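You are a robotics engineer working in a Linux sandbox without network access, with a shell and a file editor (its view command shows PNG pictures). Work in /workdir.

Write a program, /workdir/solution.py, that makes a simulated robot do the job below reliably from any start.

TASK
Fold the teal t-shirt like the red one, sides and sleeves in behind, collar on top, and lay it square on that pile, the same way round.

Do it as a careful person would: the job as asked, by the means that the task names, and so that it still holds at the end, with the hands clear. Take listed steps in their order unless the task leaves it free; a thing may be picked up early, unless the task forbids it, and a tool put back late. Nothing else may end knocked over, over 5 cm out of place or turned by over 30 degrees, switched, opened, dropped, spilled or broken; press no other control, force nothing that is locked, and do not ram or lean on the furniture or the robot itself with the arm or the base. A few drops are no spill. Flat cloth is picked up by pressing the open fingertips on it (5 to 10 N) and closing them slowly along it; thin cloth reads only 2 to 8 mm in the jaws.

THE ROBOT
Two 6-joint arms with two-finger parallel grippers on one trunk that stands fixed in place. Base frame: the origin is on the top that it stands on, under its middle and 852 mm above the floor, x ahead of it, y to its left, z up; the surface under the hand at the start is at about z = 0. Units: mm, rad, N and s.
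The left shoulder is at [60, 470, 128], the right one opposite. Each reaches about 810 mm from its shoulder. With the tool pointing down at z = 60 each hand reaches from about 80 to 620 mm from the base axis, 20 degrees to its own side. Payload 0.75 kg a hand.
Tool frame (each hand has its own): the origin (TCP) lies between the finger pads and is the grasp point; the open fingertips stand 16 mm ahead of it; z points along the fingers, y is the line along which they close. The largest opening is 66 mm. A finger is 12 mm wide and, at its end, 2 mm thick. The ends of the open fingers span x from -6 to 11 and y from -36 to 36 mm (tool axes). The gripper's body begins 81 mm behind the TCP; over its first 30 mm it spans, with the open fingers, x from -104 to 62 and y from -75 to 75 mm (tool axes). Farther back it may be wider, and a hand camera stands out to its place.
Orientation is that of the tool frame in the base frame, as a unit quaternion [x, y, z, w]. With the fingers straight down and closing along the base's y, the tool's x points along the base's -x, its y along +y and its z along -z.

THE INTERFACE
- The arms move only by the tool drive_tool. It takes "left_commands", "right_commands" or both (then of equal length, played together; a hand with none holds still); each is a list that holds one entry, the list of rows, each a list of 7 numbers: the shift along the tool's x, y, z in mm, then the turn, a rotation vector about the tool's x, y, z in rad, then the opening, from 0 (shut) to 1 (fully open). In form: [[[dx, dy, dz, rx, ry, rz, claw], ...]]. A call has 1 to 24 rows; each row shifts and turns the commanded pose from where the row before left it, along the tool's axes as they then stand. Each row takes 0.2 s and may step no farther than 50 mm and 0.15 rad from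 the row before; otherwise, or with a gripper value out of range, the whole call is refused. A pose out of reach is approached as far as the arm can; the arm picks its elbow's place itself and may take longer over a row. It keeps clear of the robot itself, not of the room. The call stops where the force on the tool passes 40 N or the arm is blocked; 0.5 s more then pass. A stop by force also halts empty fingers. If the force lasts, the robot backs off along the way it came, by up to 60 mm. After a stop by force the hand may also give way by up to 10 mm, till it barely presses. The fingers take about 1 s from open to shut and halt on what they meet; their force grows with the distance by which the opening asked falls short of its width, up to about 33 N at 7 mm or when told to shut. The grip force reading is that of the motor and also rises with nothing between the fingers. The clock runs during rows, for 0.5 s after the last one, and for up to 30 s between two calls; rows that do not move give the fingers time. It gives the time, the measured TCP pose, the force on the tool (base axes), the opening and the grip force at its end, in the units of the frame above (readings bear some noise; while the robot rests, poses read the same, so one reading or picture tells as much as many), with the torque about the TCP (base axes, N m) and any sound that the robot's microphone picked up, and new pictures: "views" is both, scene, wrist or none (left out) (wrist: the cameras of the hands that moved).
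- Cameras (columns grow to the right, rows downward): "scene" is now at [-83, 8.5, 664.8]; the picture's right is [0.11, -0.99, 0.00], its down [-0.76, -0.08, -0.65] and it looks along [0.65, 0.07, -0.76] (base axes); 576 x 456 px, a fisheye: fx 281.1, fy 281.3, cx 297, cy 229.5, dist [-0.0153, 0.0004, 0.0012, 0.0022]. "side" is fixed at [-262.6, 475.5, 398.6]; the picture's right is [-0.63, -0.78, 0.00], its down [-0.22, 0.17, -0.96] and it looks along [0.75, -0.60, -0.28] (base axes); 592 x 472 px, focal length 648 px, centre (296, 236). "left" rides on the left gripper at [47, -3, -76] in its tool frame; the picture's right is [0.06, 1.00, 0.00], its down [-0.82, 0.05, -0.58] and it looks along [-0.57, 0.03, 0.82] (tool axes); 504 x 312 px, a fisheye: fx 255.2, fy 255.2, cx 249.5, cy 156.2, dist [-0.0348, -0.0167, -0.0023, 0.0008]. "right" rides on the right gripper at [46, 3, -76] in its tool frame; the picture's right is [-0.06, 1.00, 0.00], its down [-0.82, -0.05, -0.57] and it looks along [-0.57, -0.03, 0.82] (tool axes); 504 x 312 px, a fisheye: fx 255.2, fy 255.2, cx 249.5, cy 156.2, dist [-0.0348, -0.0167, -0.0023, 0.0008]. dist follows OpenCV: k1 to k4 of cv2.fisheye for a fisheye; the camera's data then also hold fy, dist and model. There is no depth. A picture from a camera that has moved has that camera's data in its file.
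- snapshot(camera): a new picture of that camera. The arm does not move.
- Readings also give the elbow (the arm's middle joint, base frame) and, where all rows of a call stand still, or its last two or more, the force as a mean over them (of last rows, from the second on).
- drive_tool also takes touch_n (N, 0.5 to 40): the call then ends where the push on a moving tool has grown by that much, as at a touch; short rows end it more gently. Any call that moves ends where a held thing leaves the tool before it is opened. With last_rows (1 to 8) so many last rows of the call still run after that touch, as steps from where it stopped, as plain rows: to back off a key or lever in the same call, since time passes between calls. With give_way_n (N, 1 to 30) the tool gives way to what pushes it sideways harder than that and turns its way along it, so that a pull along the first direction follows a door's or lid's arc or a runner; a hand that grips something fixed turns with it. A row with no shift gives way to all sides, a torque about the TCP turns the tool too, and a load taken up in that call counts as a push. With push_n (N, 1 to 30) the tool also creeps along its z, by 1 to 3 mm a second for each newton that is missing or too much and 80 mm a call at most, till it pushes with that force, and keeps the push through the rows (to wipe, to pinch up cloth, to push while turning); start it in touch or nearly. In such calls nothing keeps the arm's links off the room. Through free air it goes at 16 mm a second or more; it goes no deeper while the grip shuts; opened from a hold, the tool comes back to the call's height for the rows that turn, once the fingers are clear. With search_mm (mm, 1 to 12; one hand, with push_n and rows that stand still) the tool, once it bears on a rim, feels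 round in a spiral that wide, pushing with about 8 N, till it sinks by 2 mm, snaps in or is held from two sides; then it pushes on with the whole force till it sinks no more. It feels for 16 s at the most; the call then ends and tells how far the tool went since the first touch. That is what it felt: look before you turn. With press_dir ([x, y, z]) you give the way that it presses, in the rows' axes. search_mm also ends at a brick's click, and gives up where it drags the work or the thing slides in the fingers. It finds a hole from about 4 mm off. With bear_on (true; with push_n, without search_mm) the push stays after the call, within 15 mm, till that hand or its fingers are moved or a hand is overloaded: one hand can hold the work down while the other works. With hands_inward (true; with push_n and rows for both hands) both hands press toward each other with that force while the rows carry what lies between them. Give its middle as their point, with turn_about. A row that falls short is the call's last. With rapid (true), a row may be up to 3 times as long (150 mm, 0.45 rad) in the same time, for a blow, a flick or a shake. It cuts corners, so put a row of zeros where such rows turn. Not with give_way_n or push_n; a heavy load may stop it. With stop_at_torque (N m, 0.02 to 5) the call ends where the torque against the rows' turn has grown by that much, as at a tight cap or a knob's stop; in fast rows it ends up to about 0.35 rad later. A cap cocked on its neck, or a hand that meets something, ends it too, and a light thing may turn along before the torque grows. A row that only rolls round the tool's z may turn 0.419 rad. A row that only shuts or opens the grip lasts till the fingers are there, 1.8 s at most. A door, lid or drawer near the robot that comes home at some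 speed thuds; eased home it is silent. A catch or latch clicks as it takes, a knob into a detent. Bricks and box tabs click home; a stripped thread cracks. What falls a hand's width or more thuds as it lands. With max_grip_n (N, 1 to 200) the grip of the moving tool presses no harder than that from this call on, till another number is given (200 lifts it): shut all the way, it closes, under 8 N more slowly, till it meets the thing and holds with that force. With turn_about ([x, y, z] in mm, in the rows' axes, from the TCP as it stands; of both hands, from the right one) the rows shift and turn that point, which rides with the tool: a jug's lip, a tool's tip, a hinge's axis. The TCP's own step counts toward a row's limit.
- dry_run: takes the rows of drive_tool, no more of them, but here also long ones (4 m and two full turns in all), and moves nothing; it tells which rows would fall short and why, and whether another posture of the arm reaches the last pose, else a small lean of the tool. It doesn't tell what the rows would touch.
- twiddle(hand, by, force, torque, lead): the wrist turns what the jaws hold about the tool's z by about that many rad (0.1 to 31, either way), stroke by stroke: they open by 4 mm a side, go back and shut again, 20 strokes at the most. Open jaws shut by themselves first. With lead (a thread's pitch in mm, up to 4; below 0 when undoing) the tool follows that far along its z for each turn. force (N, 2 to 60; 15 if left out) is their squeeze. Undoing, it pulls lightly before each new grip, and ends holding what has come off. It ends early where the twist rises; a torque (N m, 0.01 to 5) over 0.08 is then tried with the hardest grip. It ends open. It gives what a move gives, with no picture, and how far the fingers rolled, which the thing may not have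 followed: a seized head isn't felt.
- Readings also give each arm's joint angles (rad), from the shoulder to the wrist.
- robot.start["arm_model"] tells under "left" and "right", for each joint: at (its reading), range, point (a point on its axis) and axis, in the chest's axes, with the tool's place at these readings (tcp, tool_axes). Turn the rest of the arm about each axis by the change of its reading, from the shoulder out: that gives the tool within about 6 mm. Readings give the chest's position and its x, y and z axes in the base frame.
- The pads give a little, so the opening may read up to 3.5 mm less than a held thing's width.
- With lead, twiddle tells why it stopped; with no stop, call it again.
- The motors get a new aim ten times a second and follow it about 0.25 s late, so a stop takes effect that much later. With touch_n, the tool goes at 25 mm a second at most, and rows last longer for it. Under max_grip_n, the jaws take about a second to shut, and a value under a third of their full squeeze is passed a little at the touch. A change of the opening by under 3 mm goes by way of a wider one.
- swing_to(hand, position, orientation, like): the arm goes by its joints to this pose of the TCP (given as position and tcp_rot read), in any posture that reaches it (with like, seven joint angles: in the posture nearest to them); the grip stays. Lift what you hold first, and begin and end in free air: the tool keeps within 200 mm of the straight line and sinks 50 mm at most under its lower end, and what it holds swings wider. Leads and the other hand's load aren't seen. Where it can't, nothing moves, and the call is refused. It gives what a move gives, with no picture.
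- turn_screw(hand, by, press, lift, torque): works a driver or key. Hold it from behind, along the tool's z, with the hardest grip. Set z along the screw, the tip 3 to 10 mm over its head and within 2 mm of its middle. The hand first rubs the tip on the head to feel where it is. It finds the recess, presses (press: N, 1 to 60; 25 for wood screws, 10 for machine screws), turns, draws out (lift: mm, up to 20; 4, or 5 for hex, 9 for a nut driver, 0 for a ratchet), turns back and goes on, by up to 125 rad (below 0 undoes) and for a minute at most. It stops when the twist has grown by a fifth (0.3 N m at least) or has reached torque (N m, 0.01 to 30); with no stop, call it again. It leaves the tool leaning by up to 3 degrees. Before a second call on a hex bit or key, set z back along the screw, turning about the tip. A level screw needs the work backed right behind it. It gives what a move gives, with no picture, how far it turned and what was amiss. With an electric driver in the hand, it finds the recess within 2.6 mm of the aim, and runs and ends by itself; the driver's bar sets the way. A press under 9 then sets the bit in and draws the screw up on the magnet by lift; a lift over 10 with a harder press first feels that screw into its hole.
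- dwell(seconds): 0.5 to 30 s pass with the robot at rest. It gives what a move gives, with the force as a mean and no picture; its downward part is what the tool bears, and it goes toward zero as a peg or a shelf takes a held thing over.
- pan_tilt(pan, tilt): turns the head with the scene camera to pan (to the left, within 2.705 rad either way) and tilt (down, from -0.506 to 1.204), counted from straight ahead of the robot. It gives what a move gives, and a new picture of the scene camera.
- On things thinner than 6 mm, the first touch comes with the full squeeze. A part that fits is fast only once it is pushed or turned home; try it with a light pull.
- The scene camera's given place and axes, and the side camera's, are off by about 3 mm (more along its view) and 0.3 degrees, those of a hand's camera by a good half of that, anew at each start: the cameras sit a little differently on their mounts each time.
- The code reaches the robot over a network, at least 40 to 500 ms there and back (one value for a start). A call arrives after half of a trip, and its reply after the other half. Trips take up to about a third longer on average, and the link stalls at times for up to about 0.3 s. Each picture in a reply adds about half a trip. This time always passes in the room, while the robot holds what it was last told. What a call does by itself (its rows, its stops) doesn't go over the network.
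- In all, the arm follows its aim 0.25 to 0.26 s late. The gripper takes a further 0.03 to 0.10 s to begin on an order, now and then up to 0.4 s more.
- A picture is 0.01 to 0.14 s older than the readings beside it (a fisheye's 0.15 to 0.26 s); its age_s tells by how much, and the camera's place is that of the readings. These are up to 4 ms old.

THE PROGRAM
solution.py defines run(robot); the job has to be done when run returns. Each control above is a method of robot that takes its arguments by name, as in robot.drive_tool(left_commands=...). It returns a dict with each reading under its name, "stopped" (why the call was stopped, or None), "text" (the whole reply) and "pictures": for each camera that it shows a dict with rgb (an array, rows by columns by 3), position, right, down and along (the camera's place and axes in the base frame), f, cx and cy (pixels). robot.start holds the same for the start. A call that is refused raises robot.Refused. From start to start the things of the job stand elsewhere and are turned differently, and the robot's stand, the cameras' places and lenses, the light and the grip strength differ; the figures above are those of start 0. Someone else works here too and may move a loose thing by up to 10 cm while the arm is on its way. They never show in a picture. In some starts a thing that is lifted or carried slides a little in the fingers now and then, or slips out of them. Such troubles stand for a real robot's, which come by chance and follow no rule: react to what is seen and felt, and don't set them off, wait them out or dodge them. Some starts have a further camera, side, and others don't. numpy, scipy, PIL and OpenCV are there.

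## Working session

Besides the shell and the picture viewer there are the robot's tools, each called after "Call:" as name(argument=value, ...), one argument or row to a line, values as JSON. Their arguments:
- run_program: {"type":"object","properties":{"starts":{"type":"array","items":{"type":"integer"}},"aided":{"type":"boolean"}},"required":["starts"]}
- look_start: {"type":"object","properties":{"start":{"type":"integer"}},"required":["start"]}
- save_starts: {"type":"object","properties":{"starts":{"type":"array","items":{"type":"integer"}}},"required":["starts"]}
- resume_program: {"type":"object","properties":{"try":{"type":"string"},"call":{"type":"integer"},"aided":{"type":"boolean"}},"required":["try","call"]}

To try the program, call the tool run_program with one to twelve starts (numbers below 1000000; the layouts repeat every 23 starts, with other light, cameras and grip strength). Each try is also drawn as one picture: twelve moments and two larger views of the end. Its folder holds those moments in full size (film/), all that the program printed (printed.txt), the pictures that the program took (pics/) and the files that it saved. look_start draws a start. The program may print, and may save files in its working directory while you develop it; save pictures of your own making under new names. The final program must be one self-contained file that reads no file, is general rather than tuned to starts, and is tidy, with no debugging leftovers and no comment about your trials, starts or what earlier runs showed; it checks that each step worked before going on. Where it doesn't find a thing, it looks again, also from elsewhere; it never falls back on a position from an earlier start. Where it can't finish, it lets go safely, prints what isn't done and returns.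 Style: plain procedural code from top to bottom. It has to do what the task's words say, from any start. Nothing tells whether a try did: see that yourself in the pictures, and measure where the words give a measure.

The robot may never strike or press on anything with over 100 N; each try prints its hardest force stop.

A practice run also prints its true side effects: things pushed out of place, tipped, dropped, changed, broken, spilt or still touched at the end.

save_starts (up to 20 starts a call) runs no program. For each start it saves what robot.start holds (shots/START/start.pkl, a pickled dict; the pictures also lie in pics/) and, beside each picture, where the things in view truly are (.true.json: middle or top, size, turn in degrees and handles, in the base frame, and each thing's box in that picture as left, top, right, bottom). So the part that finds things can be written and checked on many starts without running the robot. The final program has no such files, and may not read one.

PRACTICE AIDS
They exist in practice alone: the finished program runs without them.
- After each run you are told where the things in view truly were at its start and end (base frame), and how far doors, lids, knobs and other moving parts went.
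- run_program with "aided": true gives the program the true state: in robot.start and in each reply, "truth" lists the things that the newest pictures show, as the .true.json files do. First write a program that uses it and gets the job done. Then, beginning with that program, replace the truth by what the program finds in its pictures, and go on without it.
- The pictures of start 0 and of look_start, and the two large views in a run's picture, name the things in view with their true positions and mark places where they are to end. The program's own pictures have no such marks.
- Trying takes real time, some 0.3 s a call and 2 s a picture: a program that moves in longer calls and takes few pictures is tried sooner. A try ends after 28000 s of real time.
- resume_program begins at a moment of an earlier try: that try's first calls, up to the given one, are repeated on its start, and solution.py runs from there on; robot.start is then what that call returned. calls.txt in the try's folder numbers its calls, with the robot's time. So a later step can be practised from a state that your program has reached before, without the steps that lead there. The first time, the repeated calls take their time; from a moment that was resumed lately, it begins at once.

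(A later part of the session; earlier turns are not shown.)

View /workdir/m1.png

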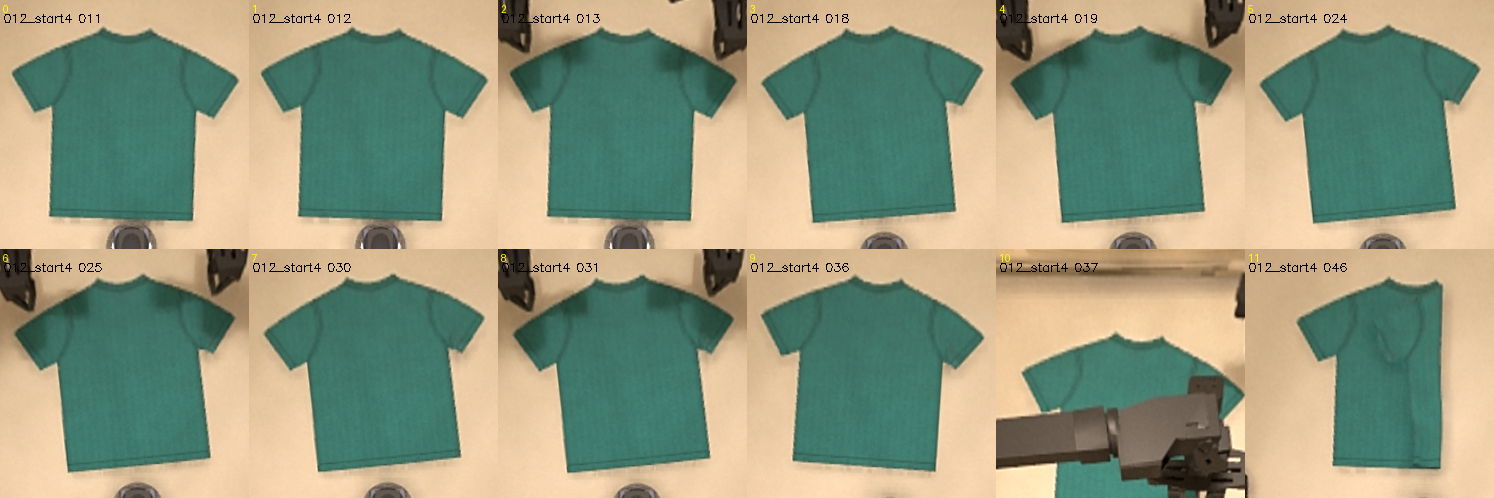

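```bash
cd /workdir && cat base.py
```

```text
"""Folds the teal t-shirt like the red one and lays it on that pile.

The shirt lies face down. Its sides are folded onto its back and the collar half is laid over the hem half.
The packet is then turned round on the table and drawn onto the pile by one corner.
Every step looks first, acts only if there is still something to do, and is repeated till the look shows it done.
"""
import cv2
import numpy as np
from scipy.interpolate import CubicHermiteSpline
from scipy.optimize import least_squares
from scipy.spatial import cKDTree
from scipy.spatial.transform import Rotation

HANDS = ("left", "right")
SIDE = {"left": 1, "right": -1}
OTHER = {"left": "right", "right": "left"}
JOINTS = [0, 1, 3, 4, 5, 6]
JOINT_STIFFNESS = np.array([43, 265, 227, 30, 37, 10]) * 1000.0  # N mm per rad
SHOULDER_LAG = 0.027  # rad by which a rising shoulder stays behind its aim
WRIST_TO_TIP = 216.0
LINK = 303.0
FULL_REACH = 594.0
LONG_REACH = 582.0
EASY_REACH = 572.0
STEEPEST_UPPER_ARM = 1.75
FULL_OPEN = 66.0
EMPTY_JAWS = 1.0
TIP = np.array([2.0, 0.0, 16.0])
UP = np.array([0.0, 0.0, 1.0])

HEAD_POSITIONS = [(0.0, 1.05), (-0.4, 0.95), (0.4, 0.95), (0.0, 0.8), (0.0, 1.05)]
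MAP_CORNER = np.array([-100.0, -650.0])
MAP_SIZE = (800, 1250)

PILE_TOP = 41.0
PILE_RIM = 28.0  # height at which the top shirt of the pile is widest
ROUNDS = 9  # looks that one step may take

arms = {}
seen = {}
shirt = {}


class Trouble(Exception):
    """The job cannot go on."""


class Mishap(Trouble):
    """A move has failed, but can be made again after a new look."""


# ---------------------------------------------------------------- geometry

def unit(vector):
    return np.asarray(vector, float) / max(np.linalg.norm(vector), 1e-9)


def at_most(vector, length):
    return unit(vector) * min(np.linalg.norm(vector), length)


def left_of(direction):
    return np.array([-direction[1], direction[0]])


def heading(direction):
    return float(np.arctan2(direction[1], direction[0]))


def toward(angle):
    return np.array([np.cos(angle), np.sin(angle)])


def wrap(angle, period=2 * np.pi):
    return (angle + period / 2) % period - period / 2


def turned(vector, angle):
    return vector * np.cos(angle) + left_of(vector) * np.sin(angle)


def axes_of(up):
    return np.array([up, left_of(up)])


def turn_matrix(rotation_vector):
    return cv2.Rodrigues(np.array(rotation_vector, float))[0]


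def pose(place, height, yaw, opening, lean=(0.0, 0.0), press=0.0):
    """Fingertip x, y, z, yaw, lean of the fingers toward x and y, opening (mm), downward push (N)."""
    return np.array([place[0], place[1], height, yaw, lean[0], lean[1], opening, press], float)


def tool_frame(hand_pose):
    axes = (turn_matrix([hand_pose[5], -hand_pose[4], 0]) @ turn_matrix(UP * hand_pose[3])
            @ np.diag([-1.0, 1.0, -1.0]))
    return hand_pose[:3] - axes @ TIP, axes


# ---------------------------------------------------------------- arms

def forward(hand, angles):
    """TCP place, tool axes and Jacobian for six joint angles."""
    model = arms[hand]["model"]
    turn, shift, axes, points = np.eye(3), arms[hand]["chest"], [], []
    for angle, joint in zip(angles, JOINTS):
        axis, point = unit(model["axis"][joint]), np.array(model["point"][joint])
        axes.append(turn @ axis)
        points.append(turn @ point + shift)
        step = turn_matrix(axis * (angle - model["at"][joint]))
        shift = shift + turn @ (point - step @ point)
        turn = turn @ step
    place = turn @ model["tcp"] + shift
    jacobian = np.vstack([np.cross(axes, place - np.array(points)).T, np.transpose(axes)])
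    return place, turn @ arms[hand]["tool_axes"], jacobian


def inverse(hand, place, axes, angles):
    for _ in range(30):
        now_place, now_axes, jacobian = forward(hand, angles)
        error = np.r_[place - now_place, Rotation.from_matrix(axes @ now_axes.T).as_rotvec()]
        if np.abs(error[:3]).max() < 0.05 and np.abs(error[3:]).max() < 5e-4:
            return angles
        step = np.linalg.lstsq(jacobian, error, rcond=None)[0]
        angles = angles + step * min(1.0, 0.3 / np.abs(step).max())
    raise Trouble(f"the {hand} hand cannot reach {place.round()}")


def set_up(robot):
    start = robot.start
    for hand in HANDS:
        model, chest = start["arm_model"][hand], np.array(start["chest position"])
        place = np.array(start[hand + "_position"])
        axes = Rotation.from_quat(start[hand + "_tcp_rot"]).as_matrix()
        tip = place + axes @ TIP
        arms[hand] = {
            "model": model, "chest": chest, "shoulder": chest + model["point"][1],
            "tool_axes": Rotation.from_matrix(np.transpose(model["tool_axes"])).as_matrix(),
            "offsets": np.zeros(9), "angles": np.array(model["at"])[JOINTS],
            "aim": (place, axes), "lead": 0.0, "unsure": False, "reply": start,
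            "pose": pose(tip, tip[2], heading(-axes[:, 0]), start[hand + "_width"])}


def true_frame(hand, reply, offsets=None):
    offsets = arms[hand]["offsets"] if offsets is None else offsets
    place, axes, _ = forward(hand, np.array(reply[hand + "_joint angles"])[JOINTS] + offsets[:6])
    return place + offsets[6:], axes


def fingertips(hand):
    place, axes = true_frame(hand, arms[hand]["reply"])
    return place + axes @ TIP


def width(hand):
    return arms[hand]["reply"][hand + "_width"]


def distance_from(hand, place):
    return np.linalg.norm(place - (arms[hand]["shoulder"] + arms[hand]["offsets"][6:])[:2])


def rows_for(hand, poses):
    """drive_tool rows through the poses, and the arm's state after them."""
    arm = arms[hand]
    angles, lead, (last_place, last_axes), rows = arm["angles"], arm["lead"], arm["aim"], []
    for hand_pose in poses:
        place, axes = tool_frame(hand_pose)
        before, angles = angles, inverse(hand, place - arm["offsets"][6:], axes, angles)
        levers = forward(hand, angles)[2][2]
        most = 0.0 if hand_pose[7] > 0 else SHOULDER_LAG * (levers[1] / 550) ** 2
        lead = np.clip(lead + np.clip(3 * (before[1] - angles[1]), -0.015, 0.015), 0.0, max(most, lead - 0.015, 0.0))
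        aim = angles - arm["offsets"][:6] - hand_pose[7] * levers / JOINT_STIFFNESS
        aim[1] -= lead
        place, axes, _ = forward(hand, aim)
        shift = at_most(last_axes.T @ (place - last_place), 49.0)
        turn = at_most(Rotation.from_matrix(last_axes.T @ axes).as_rotvec(), 0.148)
        rows.append(np.r_[shift, turn, np.clip(hand_pose[6] / FULL_OPEN, 0, 1)].tolist())
        last_place, last_axes = last_place + last_axes @ shift, last_axes @ turn_matrix(turn)
    return rows, {"angles": angles, "lead": lead, "aim": (last_place, last_axes), "pose": poses[-1]}


def aim_as_read(hand):
    reply = arms[hand]["reply"]
    arms[hand]["aim"] = np.array(reply[hand + "_position"]), Rotation.from_quat(reply[hand + "_tcp_rot"]).as_matrix()
    arms[hand]["lead"] = 0.0


def tracks_for(paths, step, turn, grip):
    """The paths cut into short steps, the same number for each hand."""
    tracks = {hand: [arms[hand]["pose"]] for hand in paths}
    for goals in zip(*paths.values()):
        goals = [in_reach(hand, goal, limit=FULL_REACH) for hand, goal in zip(paths, goals)]
        gaps = [goal - tracks[hand][-1] for hand, goal in zip(paths, goals)]
        count = int(np.ceil(max(max((np.linalg.norm(gap[:3]) + abs(gap[7])) / step, np.linalg.norm(gap[3:6]) / turn,
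                                    abs(gap[6]) / grip, 1) for gap in gaps)))
        for hand, goal in zip(paths, goals):
            tracks[hand] += list(np.linspace(tracks[hand][-1], goal, count + 1)[1:])
    return {hand: [in_reach(hand, stop, limit=FULL_REACH) for stop in track[1:]] for hand, track in tracks.items()}


def progress(paths):
    """Index of the poses that the hands are nearest to."""
    return int(np.argmin(sum(np.linalg.norm(np.array(path)[:, :3] - fingertips(hand), axis=1)
                             for hand, path in paths.items())))


def move(robot, paths, step=38.0, turn=0.12, grip=20.0, rest=0, views="none", holding=False, tries=3):
    """Takes one hand or both through their lists of poses, in step with each other."""
    tracks = {hand: track + track[-1:] * rest for hand, track in tracks_for(paths, step, turn, grip).items()}
    length = max(map(len, tracks.values()))
    for first in range(0, length, 24):
        parts = {hand: track[first:first + 24] for hand, track in tracks.items()}
        plans = {hand: rows_for(hand, part) for hand, part in parts.items()}
        reply = robot.drive_tool(views=views if first + 24 >= length else "none",
                                 **{hand + "_commands": [plan[0]] for hand, plan in plans.items()})
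        for hand in HANDS:
            arms[hand].update(plans[hand][1] if hand in plans else {}, reply=reply)
        dev_log(reply, paths)  # DEV
        held_up = reply["stopped"] or any(np.linalg.norm(fingertips(hand) - parts[hand][-1][:3]) > 45 for hand in paths)
        if held_up:
            done = first + progress(parts)
            for hand in paths:
                aim_as_read(hand)
                arms[hand].update(unsure=True, pose=np.r_[fingertips(hand), tracks[hand][done][3:7], 0.0])
        if holding and min(map(width, paths)) < EMPTY_JAWS:
            raise Mishap("the cloth has slipped out of the fingers")
        if held_up and tries == 1:
            raise Trouble(f"an arm is held up ({reply['stopped']})")
        if held_up:
            return move(robot, {hand: track[done:] for hand, track in tracks.items()}, min(step, 20), turn, grip,
                        0, views, holding, tries - 1)
    return reply


def in_reach(hand, hand_pose, way=None, limit=EASY_REACH):
    """The pose, leant just enough that the arm neither stretches too far nor swings its elbow out behind."""
    shoulder, new = arms[hand]["shoulder"] + arms[hand]["offsets"][6:], hand_pose.copy()
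    outward = unit(new[:2] - shoulder[:2])
    for _ in range(100):
        wrist = new[:3] - WRIST_TO_TIP * tool_frame(new)[1][:, 2] - shoulder
        distance = np.linalg.norm(wrist)
        if distance > limit:
            new[4:6] += 0.01 * (outward if way is None else way)
        elif np.arcsin(wrist[2] / distance) + np.arccos(distance / (2 * LINK)) > STEEPEST_UPPER_ARM:
            new[4:6] -= 0.01 * outward
        else:
            return new
    raise Trouble(f"the {hand} hand cannot reach {hand_pose[:3].round()}")


def changed(hand, shift=(0.0, 0.0), height=None, opening=None, press=0.0):
    """The hand's present pose with a few things changed."""
    new = arms[hand]["pose"].copy()
    new[:2] += shift
    new[2] = new[2] if height is None else height
    new[6] = new[6] if opening is None else opening
    new[7] = press
    return new


# ---------------------------------------------------------------- seeing

def distortion(camera, angle):
    return 1 + sum(k * angle ** (2 * n + 2) for n, k in enumerate(camera["dist"]))


def project(camera, points):
    offset = points - camera["position"]
    x, y, z = (offset @ camera[axis] for axis in ("right", "down", "along"))
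    radius = np.hypot(x, y) + 1e-9
    angle = np.arctan2(radius, z)
    scale = angle * distortion(camera, angle) / radius
    return camera["cx"] + camera["f"] * x * scale, camera["cy"] + camera["fy"] * y * scale


def rays(camera, pixels):
    x = (pixels[:, 0] - camera["cx"]) / camera["f"]
    y = (pixels[:, 1] - camera["cy"]) / camera["fy"]
    angle = radius = np.hypot(x, y) + 1e-9
    for _ in range(10):
        angle = radius / distortion(camera, angle)
    local = np.c_[x * np.sin(angle) / radius, y * np.sin(angle) / radius, np.cos(angle)]
    return local @ np.array([camera["right"], camera["down"], camera["along"]])


def on_plane(origin, directions, height):
    return origin[:2] + directions[:, :2] * (height - origin[2]) / np.minimum(directions[:, 2:], -0.05)


def balanced(camera):
    """Red, green and blue of a picture, each relative to the bright table top."""
    image = cv2.GaussianBlur(camera["rgb"].astype(np.float32), (0, 0), 0.8)
    red, green = image[..., 0], image[..., 1]
    plain = image[(red > 0.85 * green) & (red < 1.5 * green) & (green > 60)]
    if len(plain) < 200:
        return cv2.split(image / 180)
    return cv2.split(image / np.median(plain[plain[:, 1] >= np.median(plain[:, 1])], axis=0))


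def teal_mask(camera):
    red, green, blue = balanced(camera)
    mask = ((green - red) / (green + red + 0.1) > 0.11) & (blue < 1.6 * green)
    return cv2.morphologyEx(mask.astype(np.uint8), cv2.MORPH_OPEN, np.ones((3, 3)))


def top_view(camera, mask, height):
    """A picture's mask laid on a level plane: one cell per mm, rows along x, columns along y."""
    x, y = np.mgrid[0:MAP_SIZE[0]:5, 0:MAP_SIZE[1]:5] + 2.0
    grid = np.dstack([x + MAP_CORNER[0], y + MAP_CORNER[1], np.full_like(x, height)])
    columns, rows = (cv2.resize(part.astype(np.float32), MAP_SIZE[::-1]) for part in project(camera, grid))
    return (cv2.remap(mask * 255, columns, rows, cv2.INTER_LINEAR) > 127).astype(np.uint8)


def outline_of(view, least_area=8000):
    contours, _ = cv2.findContours(view, cv2.RETR_EXTERNAL, cv2.CHAIN_APPROX_NONE)
    largest = max(contours, key=cv2.contourArea, default=None)
    if largest is None or cv2.contourArea(largest) < least_area:
        return None
    return largest[:, 0, ::-1] + MAP_CORNER


def edge_pixels(camera):
    """Pixels where the teal cloth borders on the table."""
    mask = cv2.morphologyEx(teal_mask(camera), cv2.MORPH_OPEN, np.ones((5, 5)))
    table = ((balanced(camera)[0] > 0.42) & (mask == 0)).astype(np.uint8)
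    border = cv2.morphologyEx(mask, cv2.MORPH_GRADIENT, np.ones((3, 3)))
    return np.argwhere(border & cv2.dilate(table, np.ones((5, 5))))[:, ::-1]


def hand_camera(hand, reply, offsets=None):
    """A hand's picture with its camera put where the calibrated arm has it."""
    camera = dict(reply["pictures"][hand])
    place, axes = true_frame(hand, reply, offsets)
    turn = axes @ Rotation.from_quat(reply[hand + "_tcp_rot"]).as_matrix().T
    camera["position"] = place + turn @ (camera["position"] - np.array(reply[hand + "_position"]))
    for axis in ("right", "down", "along"):
        camera[axis] = turn @ camera[axis]
    return camera


def outline_misses(offsets, hand, sights, tree):
    misses = []
    for reply, pixels in sights:
        camera = hand_camera(hand, reply, offsets)
        directions = rays(camera, pixels)
        weight = np.minimum(1, 300 * directions[:, 2] ** 2 / reply["pictures"][hand]["position"][2])
        miss = tree.query(on_plane(camera["position"], directions, 3.0))[0] * weight
        misses.append(np.sqrt(np.log1p((miss / 3) ** 2)))
    return np.r_[np.concatenate(misses), np.degrees(offsets[:6]) * [1, 1, 1, 0.3, 0.3, 0.3], offsets[6:] * 0.2]


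def fit_offsets(hand, replies, outline):
    sights = [(reply, edge_pixels(reply["pictures"][hand])[::9]) for reply in replies]
    fit = least_squares(outline_misses, np.zeros(9), x_scale=[0.01] * 6 + [4.0] * 3, max_nfev=40,
                        args=(hand, sights, cKDTree(outline)))
    return fit.x, float(np.median(fit.fun))
```

```bash
cd /workdir && cat task.py
```

```text
def red_mask(camera):
    red, green, _ = balanced(camera)
    return ((red - green) / (red + green + 0.15) > 0.19).astype(np.uint8)


def teal_view(camera, low, high):
    """Top view of teal cloth whose edges lie between two heights."""
    mask = teal_mask(camera)
    return top_view(camera, mask, low) & top_view(camera, mask, high)


def red_view(camera):
    return cv2.morphologyEx(top_view(camera, red_mask(camera), PILE_RIM), cv2.MORPH_OPEN, np.ones((5, 5)))


def cells_of(outline):
    return np.round(outline - MAP_CORNER)[:, ::-1].astype(np.int32)


def filled(outline):
    return cv2.fillPoly(np.zeros(MAP_SIZE, np.uint8), [cells_of(outline)], 1)


def middle_of(outline):
    return np.argwhere(filled(outline)).mean(axis=0) + MAP_CORNER


def hull_of(outline):
    return outline_of(filled(cv2.convexHull(cells_of(outline))[:, 0, ::-1] + MAP_CORNER))


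def crossing(outline, origin, direction, band=4.0):
    """How far along direction from origin the outline is last crossed."""
    offset = outline - origin
    near = np.abs(offset @ left_of(direction)) < band
    if not near.any():
        raise Mishap("the shirt does not have the shape that it should")
    along = offset[near] @ direction
    return float(np.mean(along[along > along.max() - 2 * band]))


def overhang(view, outline, directions):
    """How far the thing in the view reaches past its former outline in each direction."""
    _, labels = cv2.connectedComponents(cv2.morphologyEx(view, cv2.MORPH_OPEN, np.ones((7, 7))))
    points = np.argwhere(np.isin(labels, np.unique(labels[filled(outline) > 0])) & (labels > 0)) + MAP_CORNER
    return (np.vstack([points, outline]) @ directions.T).max(axis=0) - (outline @ directions.T).max(axis=0)


# ---------------------------------------------------------------- finding the things

def side_lines(outline, middle, up):
    """Centre line, direction and mean width given by the two sides of a folded shirt."""
    for _ in range(2):
        across, stations = left_of(up), np.linspace(-50, 50, 11)
        left = np.array([crossing(outline, middle + up * station, across) for station in stations])
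        right = np.array([crossing(outline, middle + up * station, -across) for station in stations])
        slope, shift = np.polyfit(stations, (left - right) / 2, 1)
        middle, up = middle + across * shift, unit(up + across * slope)
    return middle, up, np.mean(left + right)


def folded_shape(outline, up):
    """Middle, direction to the collar and size of a folded shirt, given that direction roughly."""
    middle, up, breadth = side_lines(outline, middle_of(outline), up)
    stations = np.linspace(-50, 50, 11)
    fold = [crossing(outline, middle + left_of(up) * station, -up) for station in stations]
    up = unit(up + left_of(up) * np.polyfit(stations, fold, 1)[0] / 2)
    length = ((outline - middle) @ up).max() + np.mean(fold)
    return {"middle": middle + up * (length / 2 - np.mean(fold)), "up": up, "width": breadth, "length": length,
            "outline": outline}


def find_pile(camera):
    """The folded red shirt; its collar is at the end whose corners slope away."""
    contours, _ = cv2.findContours(red_view(camera), cv2.RETR_EXTERNAL, cv2.CHAIN_APPROX_NONE)
    for contour in sorted(contours, key=cv2.contourArea, reverse=True):
        corners = cv2.boxPoints(cv2.minAreaRect(contour))[:, ::-1] + MAP_CORNER
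        sides = np.linalg.norm(corners[1:3] - corners[:2], axis=1)
        if sides.min() > 140 and sides.max() < 260 and cv2.contourArea(contour) > 0.55 * sides.prod():
            outline = hull_of(contour[:, 0, ::-1] + MAP_CORNER)
            gaps = cKDTree(outline).query(corners)[0]
            end = int(np.argmax(gaps + np.roll(gaps, 1)))
            return folded_shape(outline, unit(corners[end] + corners[end - 1] - 2 * corners.mean(axis=0)))
    return None


def follow_pile(camera):
    """The partly hidden pile, shifted by as much as red shows outside its outline."""
    pile = seen["pile"]
    directions = np.vstack([axes_of(pile["up"]), -axes_of(pile["up"])])
    shift = overhang(red_view(camera), pile["outline"], directions) @ directions
    return dict(pile, middle=pile["middle"] + shift, outline=pile["outline"] + shift)


def find_packet(outline):
    """The folded teal shirt; its white print leaves a notch in the outline at the end away from the collar."""
    hull = hull_of(outline)
    notch = outline_of(cv2.erode(filled(hull) & (1 - filled(outline)), np.ones((9, 9))), 400)
    if notch is None:
        raise Mishap("the front of the shirt does not show on top")
    rough = heading(middle_of(hull) - middle_of(notch))
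    corners = cv2.boxPoints(cv2.minAreaRect(cells_of(hull)))[:, ::-1]
    return folded_shape(hull, toward(rough + wrap(heading(corners[1] - corners[0]) - rough, np.pi / 2)))


def spot(lie, along, across):
    """The place on a shirt that lies so far up from the middle of its hem and so far to the left."""
    return lie["hem"] + lie["up"] * along + left_of(lie["up"]) * across


def edge_at(along, side):
    """How far the shirt reaches from its centre line, to the left (1) or right (-1)."""
    return crossing(shirt["shape"], np.array([along, 0.0]), np.array([0.0, side]))


def measure_shirt(outline):
    """Finds the spread-out shirt's hem and direction from its line of symmetry."""
    middle, tree = middle_of(outline), cKDTree(outline)
    offset = outline[::6] - middle
    ways = [toward(angle) for angle in np.radians(np.arange(-90, 90, 0.5))]
    up = ways[np.argmin([tree.query(middle + 2 * np.outer(offset @ way, way) - offset)[0].mean() for way in ways])]
    if offset[np.argmax(np.abs(offset @ left_of(up)))] @ up < 0:
        up = -up
    hem = middle - up * crossing(outline, middle, -up, 30)
    shape = (outline - hem) @ axes_of(up).T
    cuff = (shape[shape[:, 1].argmax(), 0] + shape[shape[:, 1].argmin(), 0]) / 2
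    shirt.update(hem=hem, up=up, shape=shape, landmarks=shape[::8], length=shape[:, 0].max(),
                 stations={"hem": 22.0, "cuff": cuff - 18})


def landmark_misses(guess, tree):
    return tree.query(guess[:2] + shirt["landmarks"] @ axes_of(toward(guess[2])))[0]


def follow_shirt(outline):
    """Finds the shirt again by the part of its outline that no fold has changed."""
    tree = cKDTree(outline)
    by_middle = outline.mean(axis=0) - shirt["shape"].mean(axis=0) @ axes_of(shirt["up"])
    fits = [least_squares(landmark_misses, np.r_[hem, heading(shirt["up"]) + turn], x_scale=[1, 1, 0.004],
                          loss="soft_l1", f_scale=3.0, max_nfev=40, args=(tree,))
            for hem in (shirt["hem"], by_middle) for turn in (0.0, -0.3, 0.3)]
    best = fits[np.argmin([fit.cost for fit in fits])]
    dev_print("follow", best.x, np.median(best.fun))  # DEV
    if np.median(best.fun) > 10:
        raise Mishap("the shirt is crumpled")
    shape = (outline - best.x[:2]) @ axes_of(toward(best.x[2])).T
    shirt.update(hem=best.x[:2], up=toward(best.x[2]), shape=shape, landmarks=shape[::8])


def pile_gap(points):
    pile = seen["pile"]
    offset = np.abs((points - pile["middle"]) @ axes_of(pile["up"]).T) - [pile["length"] / 2, pile["width"] / 2]
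    return offset.max(axis=-1).min()


def park(robot):
    """Takes both hands out of the way and returns the scene camera's picture."""
    reply = move(robot, {hand: [in_reach(hand, changed(hand, height=max(110, arms[hand]["pose"][2]))),
                                pose([320, 410 * SIDE[hand]], 230, -0.8 * SIDE[hand], 40)] for hand in HANDS},
                 views="scene")
    for hand in HANDS:
        if arms[hand]["unsure"]:
            aim_as_read(hand)
            arms[hand]["unsure"] = False
    return reply["pictures"]["scene"]


def look(robot, low, high, pile_bare=True):
    """Returns the teal shirt's outline and notes the pile; turns the head if either is not to be seen."""
    camera = park(robot)
    for pan, tilt in HEAD_POSITIONS[1:]:
        outline = outline_of(teal_view(camera, low, high))
        pile = find_pile(camera) if pile_bare else follow_pile(camera)
        if outline is not None and pile is not None:
            seen.update(scene=camera, outline=outline, heights=(low, high), pile=pile)
            dev_truth()  # DEV
            return outline
        camera = robot.pan_tilt(pan=pan, tilt=tilt)["pictures"]["scene"]
    raise Trouble("the teal shirt or the pile is not to be seen")


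def check_unmoved(camera):
    directions = np.array([toward(angle) for angle in np.arange(8) * np.pi / 4])
    dev_print("unmoved", overhang(teal_view(camera, *seen["heights"]), seen["outline"], directions).max(), follow_pile(camera)["middle"] - seen["pile"]["middle"])  # DEV
    if overhang(teal_view(camera, *seen["heights"]), seen["outline"], directions).max() > 8:
        raise Mishap("the shirt has been moved")
    if np.linalg.norm(follow_pile(camera)["middle"] - seen["pile"]["middle"]) > 8:
        raise Mishap("the pile has been moved")


# ---------------------------------------------------------------- handling cloth

def lowered(hand_pose, height, press=0.0):
    return np.r_[hand_pose[:2], height, hand_pose[3:7], press]


def edge_grip(edge, out, yaw, depth, tilt):
    """One finger depth in from the cloth's edge and one outside it, tilted so that the outer one is lower."""
    opening = depth + 12.0
    return {"pose": pose(edge + out * (opening / 2 - depth), 0, yaw, opening, -out * tilt), "out": out}


def release(robot, sweeps):
    """Opens the hands a little and wipes the pinched edges down flat, each by its sweep."""
    paths = {}
    for hand, sweep in sweeps.items():
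        height = arms[hand]["pose"][2]
        paths[hand] = [in_reach(hand, changed(hand, sweep * part, height + rise, 24))
                       for part, rise in ((0.2, 0), (0.9, 8), (1.0, 60))]
    move(robot, paths, step=15, grip=6)


def pinch(robot, grips, thickness, level=0.0, press=6.0):
    """Picks up edges: the inner finger pins the cloth while the outer one scoops the edge against it."""
    reply = move(robot, {hand: [in_reach(hand, lowered(grip["pose"], level + 90))] for hand, grip in grips.items()},
                 views="scene")
    check_unmoved(reply["pictures"]["scene"])
    move(robot, {hand: [lowered(grip["pose"], level + thickness + 18)] for hand, grip in grips.items()}, step=25)
    move(robot, {hand: [lowered(grip["pose"], level - 2, press)] for hand, grip in grips.items()}, step=9, rest=1)
    move(robot, {hand: [changed(hand, grip["out"] * (2 - grip["pose"][6] / 2), fingertips(hand)[2] - press, 0, press + 1)]
                 for hand, grip in grips.items()}, grip=6, rest=1)
    move(robot, {hand: [changed(hand, height=level + 14)] for hand in grips}, step=22)
    if min(map(width, grips)) < EMPTY_JAWS:
        release(robot, {hand: grip["out"] * 25 for hand, grip in grips.items()})
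        raise Mishap("the fingers have missed the cloth")


def swing_over(robot, grips, paths, sweeps, step):
    """Carries pinched edges along their paths and lets go; after an early slip it lays them back instead."""
    try:
        move(robot, paths, step=step, holding=True)
    except Mishap as mishap:
        print(mishap)
        done = progress(paths)
        if done < 0.6 * max(map(len, paths.values())):
            move(robot, {hand: path[done::-1] for hand, path in paths.items()}, step=step)
            sweeps = {hand: grip["out"] * 25 for hand, grip in grips.items()}
        else:
            move(robot, {hand: path[done:] for hand, path in paths.items()}, step=step)
    release(robot, sweeps)


def slide(robot, places, shift, turn, thickness, lean=0.0):
    """Presses both hands on the cloth, and shifts and turns it about the point between them."""
    middle = (places["left"] + places["right"]) / 2
    paths = {hand: [] for hand in HANDS}
    for hand in HANDS:
        for part in np.linspace(0, 1, 4 + int(6 * abs(turn))):
            place = middle + shift * part + turned(places[hand] - middle, turn * part) * (1 + 0.02 * part)
            yaw = turn * (part - 0.5) - SIDE[hand] * np.pi / 2
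            paths[hand].append(in_reach(hand, pose(place, 0, yaw, 42, toward(yaw) * lean), limit=LONG_REACH))
    square = {hand: pose(arms[hand]["pose"][:2] / 2 + places[hand] / 2, 130, -SIDE[hand] * np.pi / 2, 42,
                         (0, -SIDE[hand] * lean)) for hand in HANDS}
    reply = move(robot, {hand: [in_reach(hand, square[hand]), in_reach(hand, lowered(paths[hand][0], 80))]
                         for hand in HANDS}, views="scene")
    check_unmoved(reply["pictures"]["scene"])
    move(robot, {hand: [lowered(paths[hand][0], thickness + 18)] for hand in HANDS}, step=25)
    move(robot, {hand: [lowered(paths[hand][0], thickness / 5, 2.5)] for hand in HANDS}, step=9, rest=1)
    move(robot, {hand: [lowered(stop, fingertips(hand)[2] - 5, 2.5) for stop in paths[hand]]
                 + [in_reach(hand, lowered(paths[hand][-1], 60))] for hand in HANDS}, step=16, turn=0.145)


def pat(robot, places, yaw, level=0.0):
    """Presses the open fingertips on each place in turn."""
    paths = {hand: [] for hand in places}
    for hand, row in places.items():
        for place in row:
            above = in_reach(hand, pose(place, level + 45, yaw[hand], 60, toward(yaw[hand]) * 0.45))
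            paths[hand] += [above, lowered(above, level + 15), lowered(above, level + 2, 5), lowered(above, level + 2, 5), above]
    move(robot, {hand: [in_reach(hand, lowered(path[0], level + 90))] for hand, path in paths.items()})
    move(robot, paths, step=25)


# ---------------------------------------------------------------- bringing the shirt within reach

def shortfalls(lie, fold):
    """By how many mm a lie of the shirt misses each need of a fold ("left", "right" or "half")."""
    points = lie["hem"] + shirt["shape"][::15] @ axes_of(lie["up"])
    farthest, gap, skew = points[:, 0].max(), pile_gap(points), abs(heading(lie["up"]))
    if fold == "half":
        return np.array([115 - lie["hem"][0], farthest - 560, 55 - gap, (skew - 0.2) * 200,
                         abs(lie["hem"][1]) - 60, abs(spot(lie, shirt["length"], 0)[1]) - 60])
    corner, cuff = (spot(lie, *shirt["edges"][part]) for part in ("hem", "cuff"))
    most_x, least_gap, most_skew = (595, 35, 0.35) if fold == "right" else (545, 12, 0.15)
    landing = spot(lie, shirt["stations"]["cuff"], -SIDE[fold] * 50)
    return np.array([distance_from(OTHER[fold], corner) - 575, distance_from(fold, cuff) - 565,
                     distance_from(fold, landing) - 740,
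                     120 - corner[0], 115 - lie["hem"][0], farthest - most_x, least_gap - gap, (skew - most_skew) * 200])


def best_lie(fold):
    lies = [{"hem": np.array([x, y], float), "up": toward(angle)}
            for x in range(120, 200, 10) for y in range(-50, 200, 10) for angle in np.arange(-0.3, 0.31, 0.05)]
    costs = [np.maximum(shortfalls(lie, fold) + 10, 0).sum()
             + 0.03 * sum(np.linalg.norm(spot(lie, end, 0) - spot(shirt, end, 0)) for end in (0, shirt["length"]))
             for lie in lies]
    return lies[np.argmin(costs)]


def make_room(robot, fold):
    """Slides the shirt to where the fold can be made, with the hands on its leading side. False if it lies well."""
    now = np.maximum(shortfalls(shirt, fold), 0).sum()
    goal = best_lie(fold)
    dev_print("room", fold, now, goal, np.maximum(shortfalls(goal, fold), 0).sum())  # DEV
    if now < np.maximum(shortfalls(goal, fold), 0).sum() + (25 if shirt.get("slid for") == fold else 8):
        return False
    corners = {(end, side): (along, side * part * edge_at(along, side)) for side in (1, -1)
               for end, along, part in (("hem", 55, 0.65), ("chest", shirt["stations"]["cuff"] + 20, 0.7))}
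    pairs = [{"left": corners["chest", 1], "right": corners["chest", -1]},
             {"left": corners["chest", 1], "right": corners["hem", 1]},
             {"left": corners["hem", -1], "right": corners["chest", -1]},
             {"left": corners["hem", 1], "right": corners["hem", -1]}]
    pairs = [pair for pair in pairs if np.linalg.norm(np.subtract(pair["left"], pair["right"])) > 190]
    centre = spot(shirt, shirt["length"] / 2, 0)
    leads = [min(unit(spot(shirt, *corner) - centre) @ (spot(goal, *corner) - spot(shirt, *corner))
                 for corner in pair.values()) for pair in pairs]
    pair = pairs[np.argmax(leads)]
    between = np.mean(list(pair.values()), axis=0)
    dev_print("pair", pair, leads)  # DEV
    slide(robot, {hand: spot(shirt, *pair[hand]) for hand in HANDS}, spot(goal, *between) - spot(shirt, *between),
          heading(goal["up"]) - heading(shirt["up"]), 10)
    shirt.update(goal, **{"slid for": fold})
    return True


# ---------------------------------------------------------------- the steps

def calibrate(robot):
    """Learns where the hands truly are, by matching the shirt's outline in their cameras to the scene camera's."""
    outline = look(robot, 4, 4)
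    x, y = np.clip(outline.mean(axis=0), [280, 0], [380, 80])
    tours = {"left": [((x, y + 230), 220, -1.57), ((x + 70, y + 200), 120, -0.3), ((x - 110, y + 170), 130, -2.3),
                      ((x + 10, 30), 170, -0.6), ((230, -40), 150, -2.0)],
             "right": [((230, 50), 150, 2.0), ((x + 10, -10), 170, 0.9), ((x - 90, y - 190), 140, 2.2),
                       ((x + 60, y - 330), 160, 1.3), ((x, y - 380), 240, 1.57)]}
    replies = [move(robot, {hand: [pose(*stop, FULL_OPEN)] for hand, stop in zip(tours, stops)}, rest=4, views="wrist")
               for stops in zip(*tours.values())]
    check_unmoved(park(robot))
    fits = {hand: fit_offsets(hand, replies, outline) for hand in HANDS}
    dev_print(fits)  # DEV
    if max(miss for _, miss in fits.values()) > 0.7:
        return False
    for hand in HANDS:
        arms[hand]["offsets"] = fits[hand][0]
    measure_shirt(outline)
    return True


def fold_side(robot, side, parts, lines):
    """Lays the hem corner, the sleeve or both over onto the back, about the fold lines."""
    out, depth = left_of(shirt["up"]) * side, 22.0
    grips = {hand: edge_grip(spot(shirt, *shirt["edges"][part]), out, heading(shirt["up"]), depth, 0.07)
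             for hand, part in parts.items()}
    shirt["landmarks"] = shirt["landmarks"][shirt["landmarks"][:, 1] * side < 60]
    pinch(robot, grips, 5)
    paths = {hand: [] for hand in parts}
    for hand, part in parts.items():
        radius = max(abs(shirt["edges"][part][1]) - depth - lines[part], 5)
        for share in np.linspace(0, 1, 11):
            stop = changed(hand, -out * radius * (1 - np.cos(np.pi * share)),
                           13 + 0.75 * radius * np.sin(np.pi * share) + share * (2 if part == "cuff" else -2))
            stop[4:6] *= 1 - share
            paths[hand].append(in_reach(hand, stop, limit=max(EASY_REACH, FULL_REACH - 100 * share)))
    swing_over(robot, grips, paths, {hand: -out * 40 for hand in parts}, 22)


def fold_sides(robot):
    """Folds in whatever still lies outside the width of the pile, on the right first."""
    follow_shirt(look(robot, 4, 6))
    half = seen["pile"]["width"] / 2
    lines = {"hem": half + V["hh"], "cuff": half + V["hc"]}
    for hand in ("right", "left"):
        side = SIDE[hand]
        shirt["edges"] = {part: (along, side * edge_at(along, side)) for part, along in shirt["stations"].items()}
        outside = [part for part in ("cuff", "hem") if side * shirt["edges"][part][1] > half + 25]
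        if outside:
            if not make_room(robot, hand):
                fold_side(robot, side, dict(zip((hand, OTHER[hand]), outside)), lines)
            return False
    return True


def fold_in_half(robot):
    """Takes the shoulders by their outer edges and lays them on the hem, rolling the hands to turn the collar over."""
    outline = look(robot, 4, 10)
    if np.ptp(outline @ shirt["up"]) < 0.7 * shirt["length"]:
        packet, pile = find_packet(outline), seen["pile"]
        dev_save("s2", pk=packet); dev_snap(robot, "side")  # DEV
        if max(abs(packet[measure] - pile[measure]) for measure in ("width", "length")) > 60:
            raise Trouble("the folded shirt is far from the size of the pile")
        return True
    follow_shirt(outline)
    if make_room(robot, "half"):
        return False
    if V["pat"] and not shirt.get("patted"):  # DEV
        shirt["patted"] = 1  # DEV
        pat(robot, {h: [spot(shirt, s, SIDE[h] * (edge_at(s, SIDE[h]) - 6)) for s in (50, 80, 170, 200, 290, 320)] for h in HANDS}, {h: heading(shirt["up"]) - SIDE[h] * np.pi / 2 for h in HANDS})  # DEV
        return False  # DEV
    dev_save("s1")  # DEV
    up, neck = shirt["up"], crossing(outline, shirt["hem"], shirt["up"], 10)
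    along = neck - V["cs"]
    dev_print("strip", neck, [(round(edge_at(s, 1)), round(edge_at(s, -1))) for s in (20, 100, 190, 280, 345)])  # DEV
    apart = edge_at(along - 8, 1) + edge_at(along - 8, -1) - 2 * V["cd"]
    tilt = max(0.25, (175 - apart) / 210)  # keeps the grippers' bodies clear of each other
    grips = {}
    for hand, side in SIDE.items():
        grips[hand] = edge_grip(spot(shirt, along, side * edge_at(along - 8, side)), left_of(up) * side, heading(up),
                                V["cd"], tilt)
        grips[hand]["pose"] = in_reach(hand, grips[hand]["pose"], up, LONG_REACH)
    pinch(robot, grips, 12)
    pull, radius = max(0, 150 - shirt["hem"][0]), along - neck / 2 - V["cf"]
    paths = {hand: [] for hand in HANDS}
    for hand, side in SIDE.items():
        out, first_lean = left_of(up) * side, up * (arms[hand]["pose"][4:6] @ up)
        for share in np.linspace(0, 1, 17):
            place = fingertips(hand)[:2] + up * (pull - radius * (1 - np.cos(np.pi * share))) + out * V["co"] * min(1, 4 * share)
            lean = first_lean * max(0, 1 - 3 * share) - out * np.interp(share, [0, 0.25, 0.6, 0.9], [tilt, 0.65, 0.65, max(tilt, 0.4)])
            paths[hand].append(in_reach(hand, pose(place, 14 + V["ch"] * radius * np.sin(np.pi * share) + 11 * share,
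                                                   heading(up) - side * 3.05 * min(1, share / 0.85), 0, lean)))
    swing_over(robot, grips, paths, {hand: grip["out"] * (V["cd"] + 8) for hand, grip in grips.items()}, 28)
    return False


def ramp():
    """Middle and heading from which the packet can be drawn onto the pile, as nearly along its diagonal as may be."""
    pile = seen["pile"]
    diagonal = heading(pile["up"]) + np.arctan2(pile["width"], pile["length"])
    for bend in sorted(np.arange(-0.6, 1.3, 0.05), key=abs):
        middle = pile["middle"] + 290 * toward(diagonal + bend)
        if max(distance_from(hand, middle) for hand in HANDS) < 665 and 250 < middle[0] < 460:
            return middle, heading(pile["up"]) + 1.6 * bend
    raise Trouble("there is no room beside the pile")


def turn_round(robot):
    """Turns the packet on the table, a quarter turn at a time, and brings it to the ramp."""
    packet = find_packet(look(robot, 8, 23))
    goal, angle = ramp()
    turn = wrap(angle - heading(packet["up"]))
    dev_print("turn", packet["middle"], turn, goal)  # DEV
    if abs(turn) < 0.17 and np.linalg.norm(goal - packet["middle"]) < 25:
        return True
    if abs(turn) > 1.9:
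        turn, goal = turn / 2, np.array([330.0, max(packet["middle"][1], goal[1], 20)])
    slide(robot, {hand: packet["middle"] + 68 * toward((SIDE[hand] * np.pi - turn * 1.05) / 2) for hand in HANDS},
          goal - packet["middle"], turn * 1.05, 25, 0.45)
    return False


def edge_misses(packet, pile):
    """How far the packet's far, left, near and right edges lie outside those of the pile."""
    directions = np.vstack([axes_of(pile["up"]), -axes_of(pile["up"])])
    return (packet["outline"] @ directions.T).max(axis=0) - (pile["outline"] @ directions.T).max(axis=0)


def draw_onto_pile(robot, packet, pile):
    """Lifts the near right corner and tows the packet, which follows it like a trailer with its axle behind the middle."""
    hand, depth, axle = "right", V["gd"], 40.0
    out = -toward(heading(packet["up"]) + np.arctan2(pile["width"], pile["length"]))
    last_out = turned(out, heading(pile["up"]) - heading(packet["up"]))
    corner = crossing(packet["outline"], packet["middle"], out, 5)
    from_shoulder = pile["middle"] + last_out * corner - arms[hand]["shoulder"][:2]
    yaw = 1 + wrap(heading(out) + np.copysign(np.pi / 2, from_shoulder @ left_of(last_out)) - 1)
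    pinch(robot, {hand: edge_grip(packet["middle"] + out * corner, out, yaw, depth, 0.2)}, 25)
    ends = [packet["middle"] - out * axle, pile["middle"] - last_out * (axle - 10)]
    distance = np.linalg.norm(ends[1] - ends[0])
    track = CubicHermiteSpline([0, 1], ends, [out * distance * 0.8, last_out * distance * 1.2])
    path = [changed(hand, height=30)]
    for share in np.linspace(0, 1, 21)[1:]:
        way = unit(track(share, 1))
        height = np.interp(share * distance, [0, 35, 120, distance - V["Hd"], distance], [70, 125, V["H"], V["H"], 70])
        place = track(share) + way * (axle + corner - depth - 0.25 * (height - 62))
        path.append(in_reach(hand, pose(place, height, yaw + wrap(heading(way) - heading(out)), 0)))
    path.append(lowered(path[-1], PILE_TOP + 13))
    seen["scene"] = move(robot, {hand: path}, step=22, holding=True, rest=1, views="scene")["pictures"]["scene"]
    dev_save("c2", pk=packet, pile=pile, tip=fingertips(hand))  # DEV
    release(robot, {hand: last_out * 10})


def lay_on_pile(robot):
    if shirt.get("laid"):
        packet = find_packet(look(robot, 48, 63, False))
        dev_save("s4", pk=packet, pile=seen["pile"]); dev_snap(robot, "side", "right")  # DEV
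        dev_print("misses", edge_misses(packet, seen["pile"]))  # DEV
        return True
    packet = find_packet(look(robot, 8, 23))
    dev_save("s3", pk=packet)  # DEV
    draw_onto_pile(robot, packet, seen["pile"])
    shirt["laid"] = 1
    return False


def let_go(robot):
    """Lays down whatever the hands hold and opens them."""
    holders = [hand for hand in HANDS if arms[hand]["pose"][6] < 10]
    if holders:
        move(robot, {hand: [changed(hand, height=25 + PILE_TOP * (pile_gap(fingertips(hand)[:2]) < 30))]
                     for hand in holders}, step=20)
        release(robot, {hand: np.zeros(2) for hand in holders})


def carry_out(robot, step):
    """Repeats a step till it finds nothing left to do."""
    for _ in range(ROUNDS):
        try:
            if step(robot):
                return
        except Mishap as mishap:
            print(mishap)
            dev_print("Trouble", mishap)  # DEV
            let_go(robot)
    raise Trouble("it has not come right after several goes")


def run(robot):
    set_up(robot)
    robot.pan_tilt(pan=HEAD_POSITIONS[0][0], tilt=HEAD_POSITIONS[0][1])
    for step in (calibrate, fold_sides, fold_in_half, turn_round, lay_on_pile):
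        carry_out(robot, step)
```

```bash
cd /workdir && cat dev.py tail.py build.sh show.sh; ls runs | tail -15
```

```text
import pickle, inspect
DEVLOG=[]
def dev_log(reply,paths):
    tag='/'.join(f.function for f in inspect.stack(0)[2:4][::-1])
    s=f"{reply['clock']:.0f} {tag}"
    rec={'tag':tag,'clock':reply['clock']}
    for h in paths:
        a=arms[h]
        s+=f" | {h[0]} {a['pose'][:3].round().astype(int)} e{(fingertips(h)-a['pose'][:3]).round().astype(int)} F{np.round(reply[h+'_contact_force']).astype(int)} w{reply[h+'_width']}"
        rec[h]=(a['angles']-a['offsets'][:6],np.array(reply[h+'_joint angles'])[JOINTS],a['pose'])
    DEVLOG.append(rec)
    open('log.txt','a').write(s+' '+str(reply['stopped'] or '')+''.join(l for l in reply['text'].split('\n') if 'short' in l or 'leant' in l)+'\n')
    pickle.dump(DEVLOG,open('devlog.pkl','wb'))
def dev_snap(robot,*names):
    for n in names:
        try: robot.snapshot(camera=n)
        except Exception as e: pass
def dev_save(name,**kw):
    a={h:{k:(v if k!='reply' else {x:y for x,y in v.items() if x!='pictures'}) for k,v in arms[h].items()} for h in HANDS}
    pickle.dump((a,seen,kw),open(name+'.pkl','wb'))
    open('log.txt','a').write(f"SAVED {name} at {arms['left']['reply']['clock']}\n")
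def dev_load(path):
    a,s,kw=pickle.load(open(path,'rb'));arms.update(a);seen.update(s);return kw
def dev_print(*a):
    open('log.txt','a').write(' '.join(map(str,a))+'\n')
def dev_truth():
    for t in arms['left']['reply'].get('truth',[]):
        if 'teal' in t['name']: dev_print('TRUTH',t)
np.set_printoptions(precision=2,suppress=True,legacy='1.25')
def dev_variant():
    import os
    for k in range(1000):
        try:
            os.mkdir(f'/workdir/var/{k}');return k
        except FileExistsError: pass

V={};run2=run
def run(robot):
    k=dev_variant()%12
    V.update(hh=7,hc=[11,6][k//6],cs=28,cd=[20,26,32][k%3],co=3,cf=2,ch=[.75,.45][k//3%2],pat=k%2,gd=32,H=[130,150,175][k//4],Hd=[40,80][k//2%2])
    dev_print('VAR',k,V);print(k)
    try: run2(robot)
    except Exception as e:
        import traceback;dev_print(traceback.format_exc());print(repr(e)[:80])
#!/bin/bash
cd /workdir; cat base.py task.py dev.py tail.py > solution.py
for n in "$@"; do python3 fake2.py $n 2>&1 | tail -4 | tr '\n' ' '; done; rm -rf var; mkdir var
#!/bin/bash
L=($(for d in runs/$1_start*; do echo "$(grep -m1 VAR $d/log.txt | cut -d' ' -f2) $d"; done | sort -n | cut -d' ' -f2))
python3 stages.py $1 $2 $3
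python3 widths.py ${L[@]}
grep -H -E "stopped|short by|leant|Trouble|Error" runs/$1_start*/log.txt | sed 's/|.*w[0-9.]* //' | cut -c1-200 | head -20
011_start3
011_start4
011_start8
012_start0
012_start1
012_start10
012_start13
012_start16
012_start17
012_start2
012_start20
012_start21
012_start3
012_start4
012_start8
```

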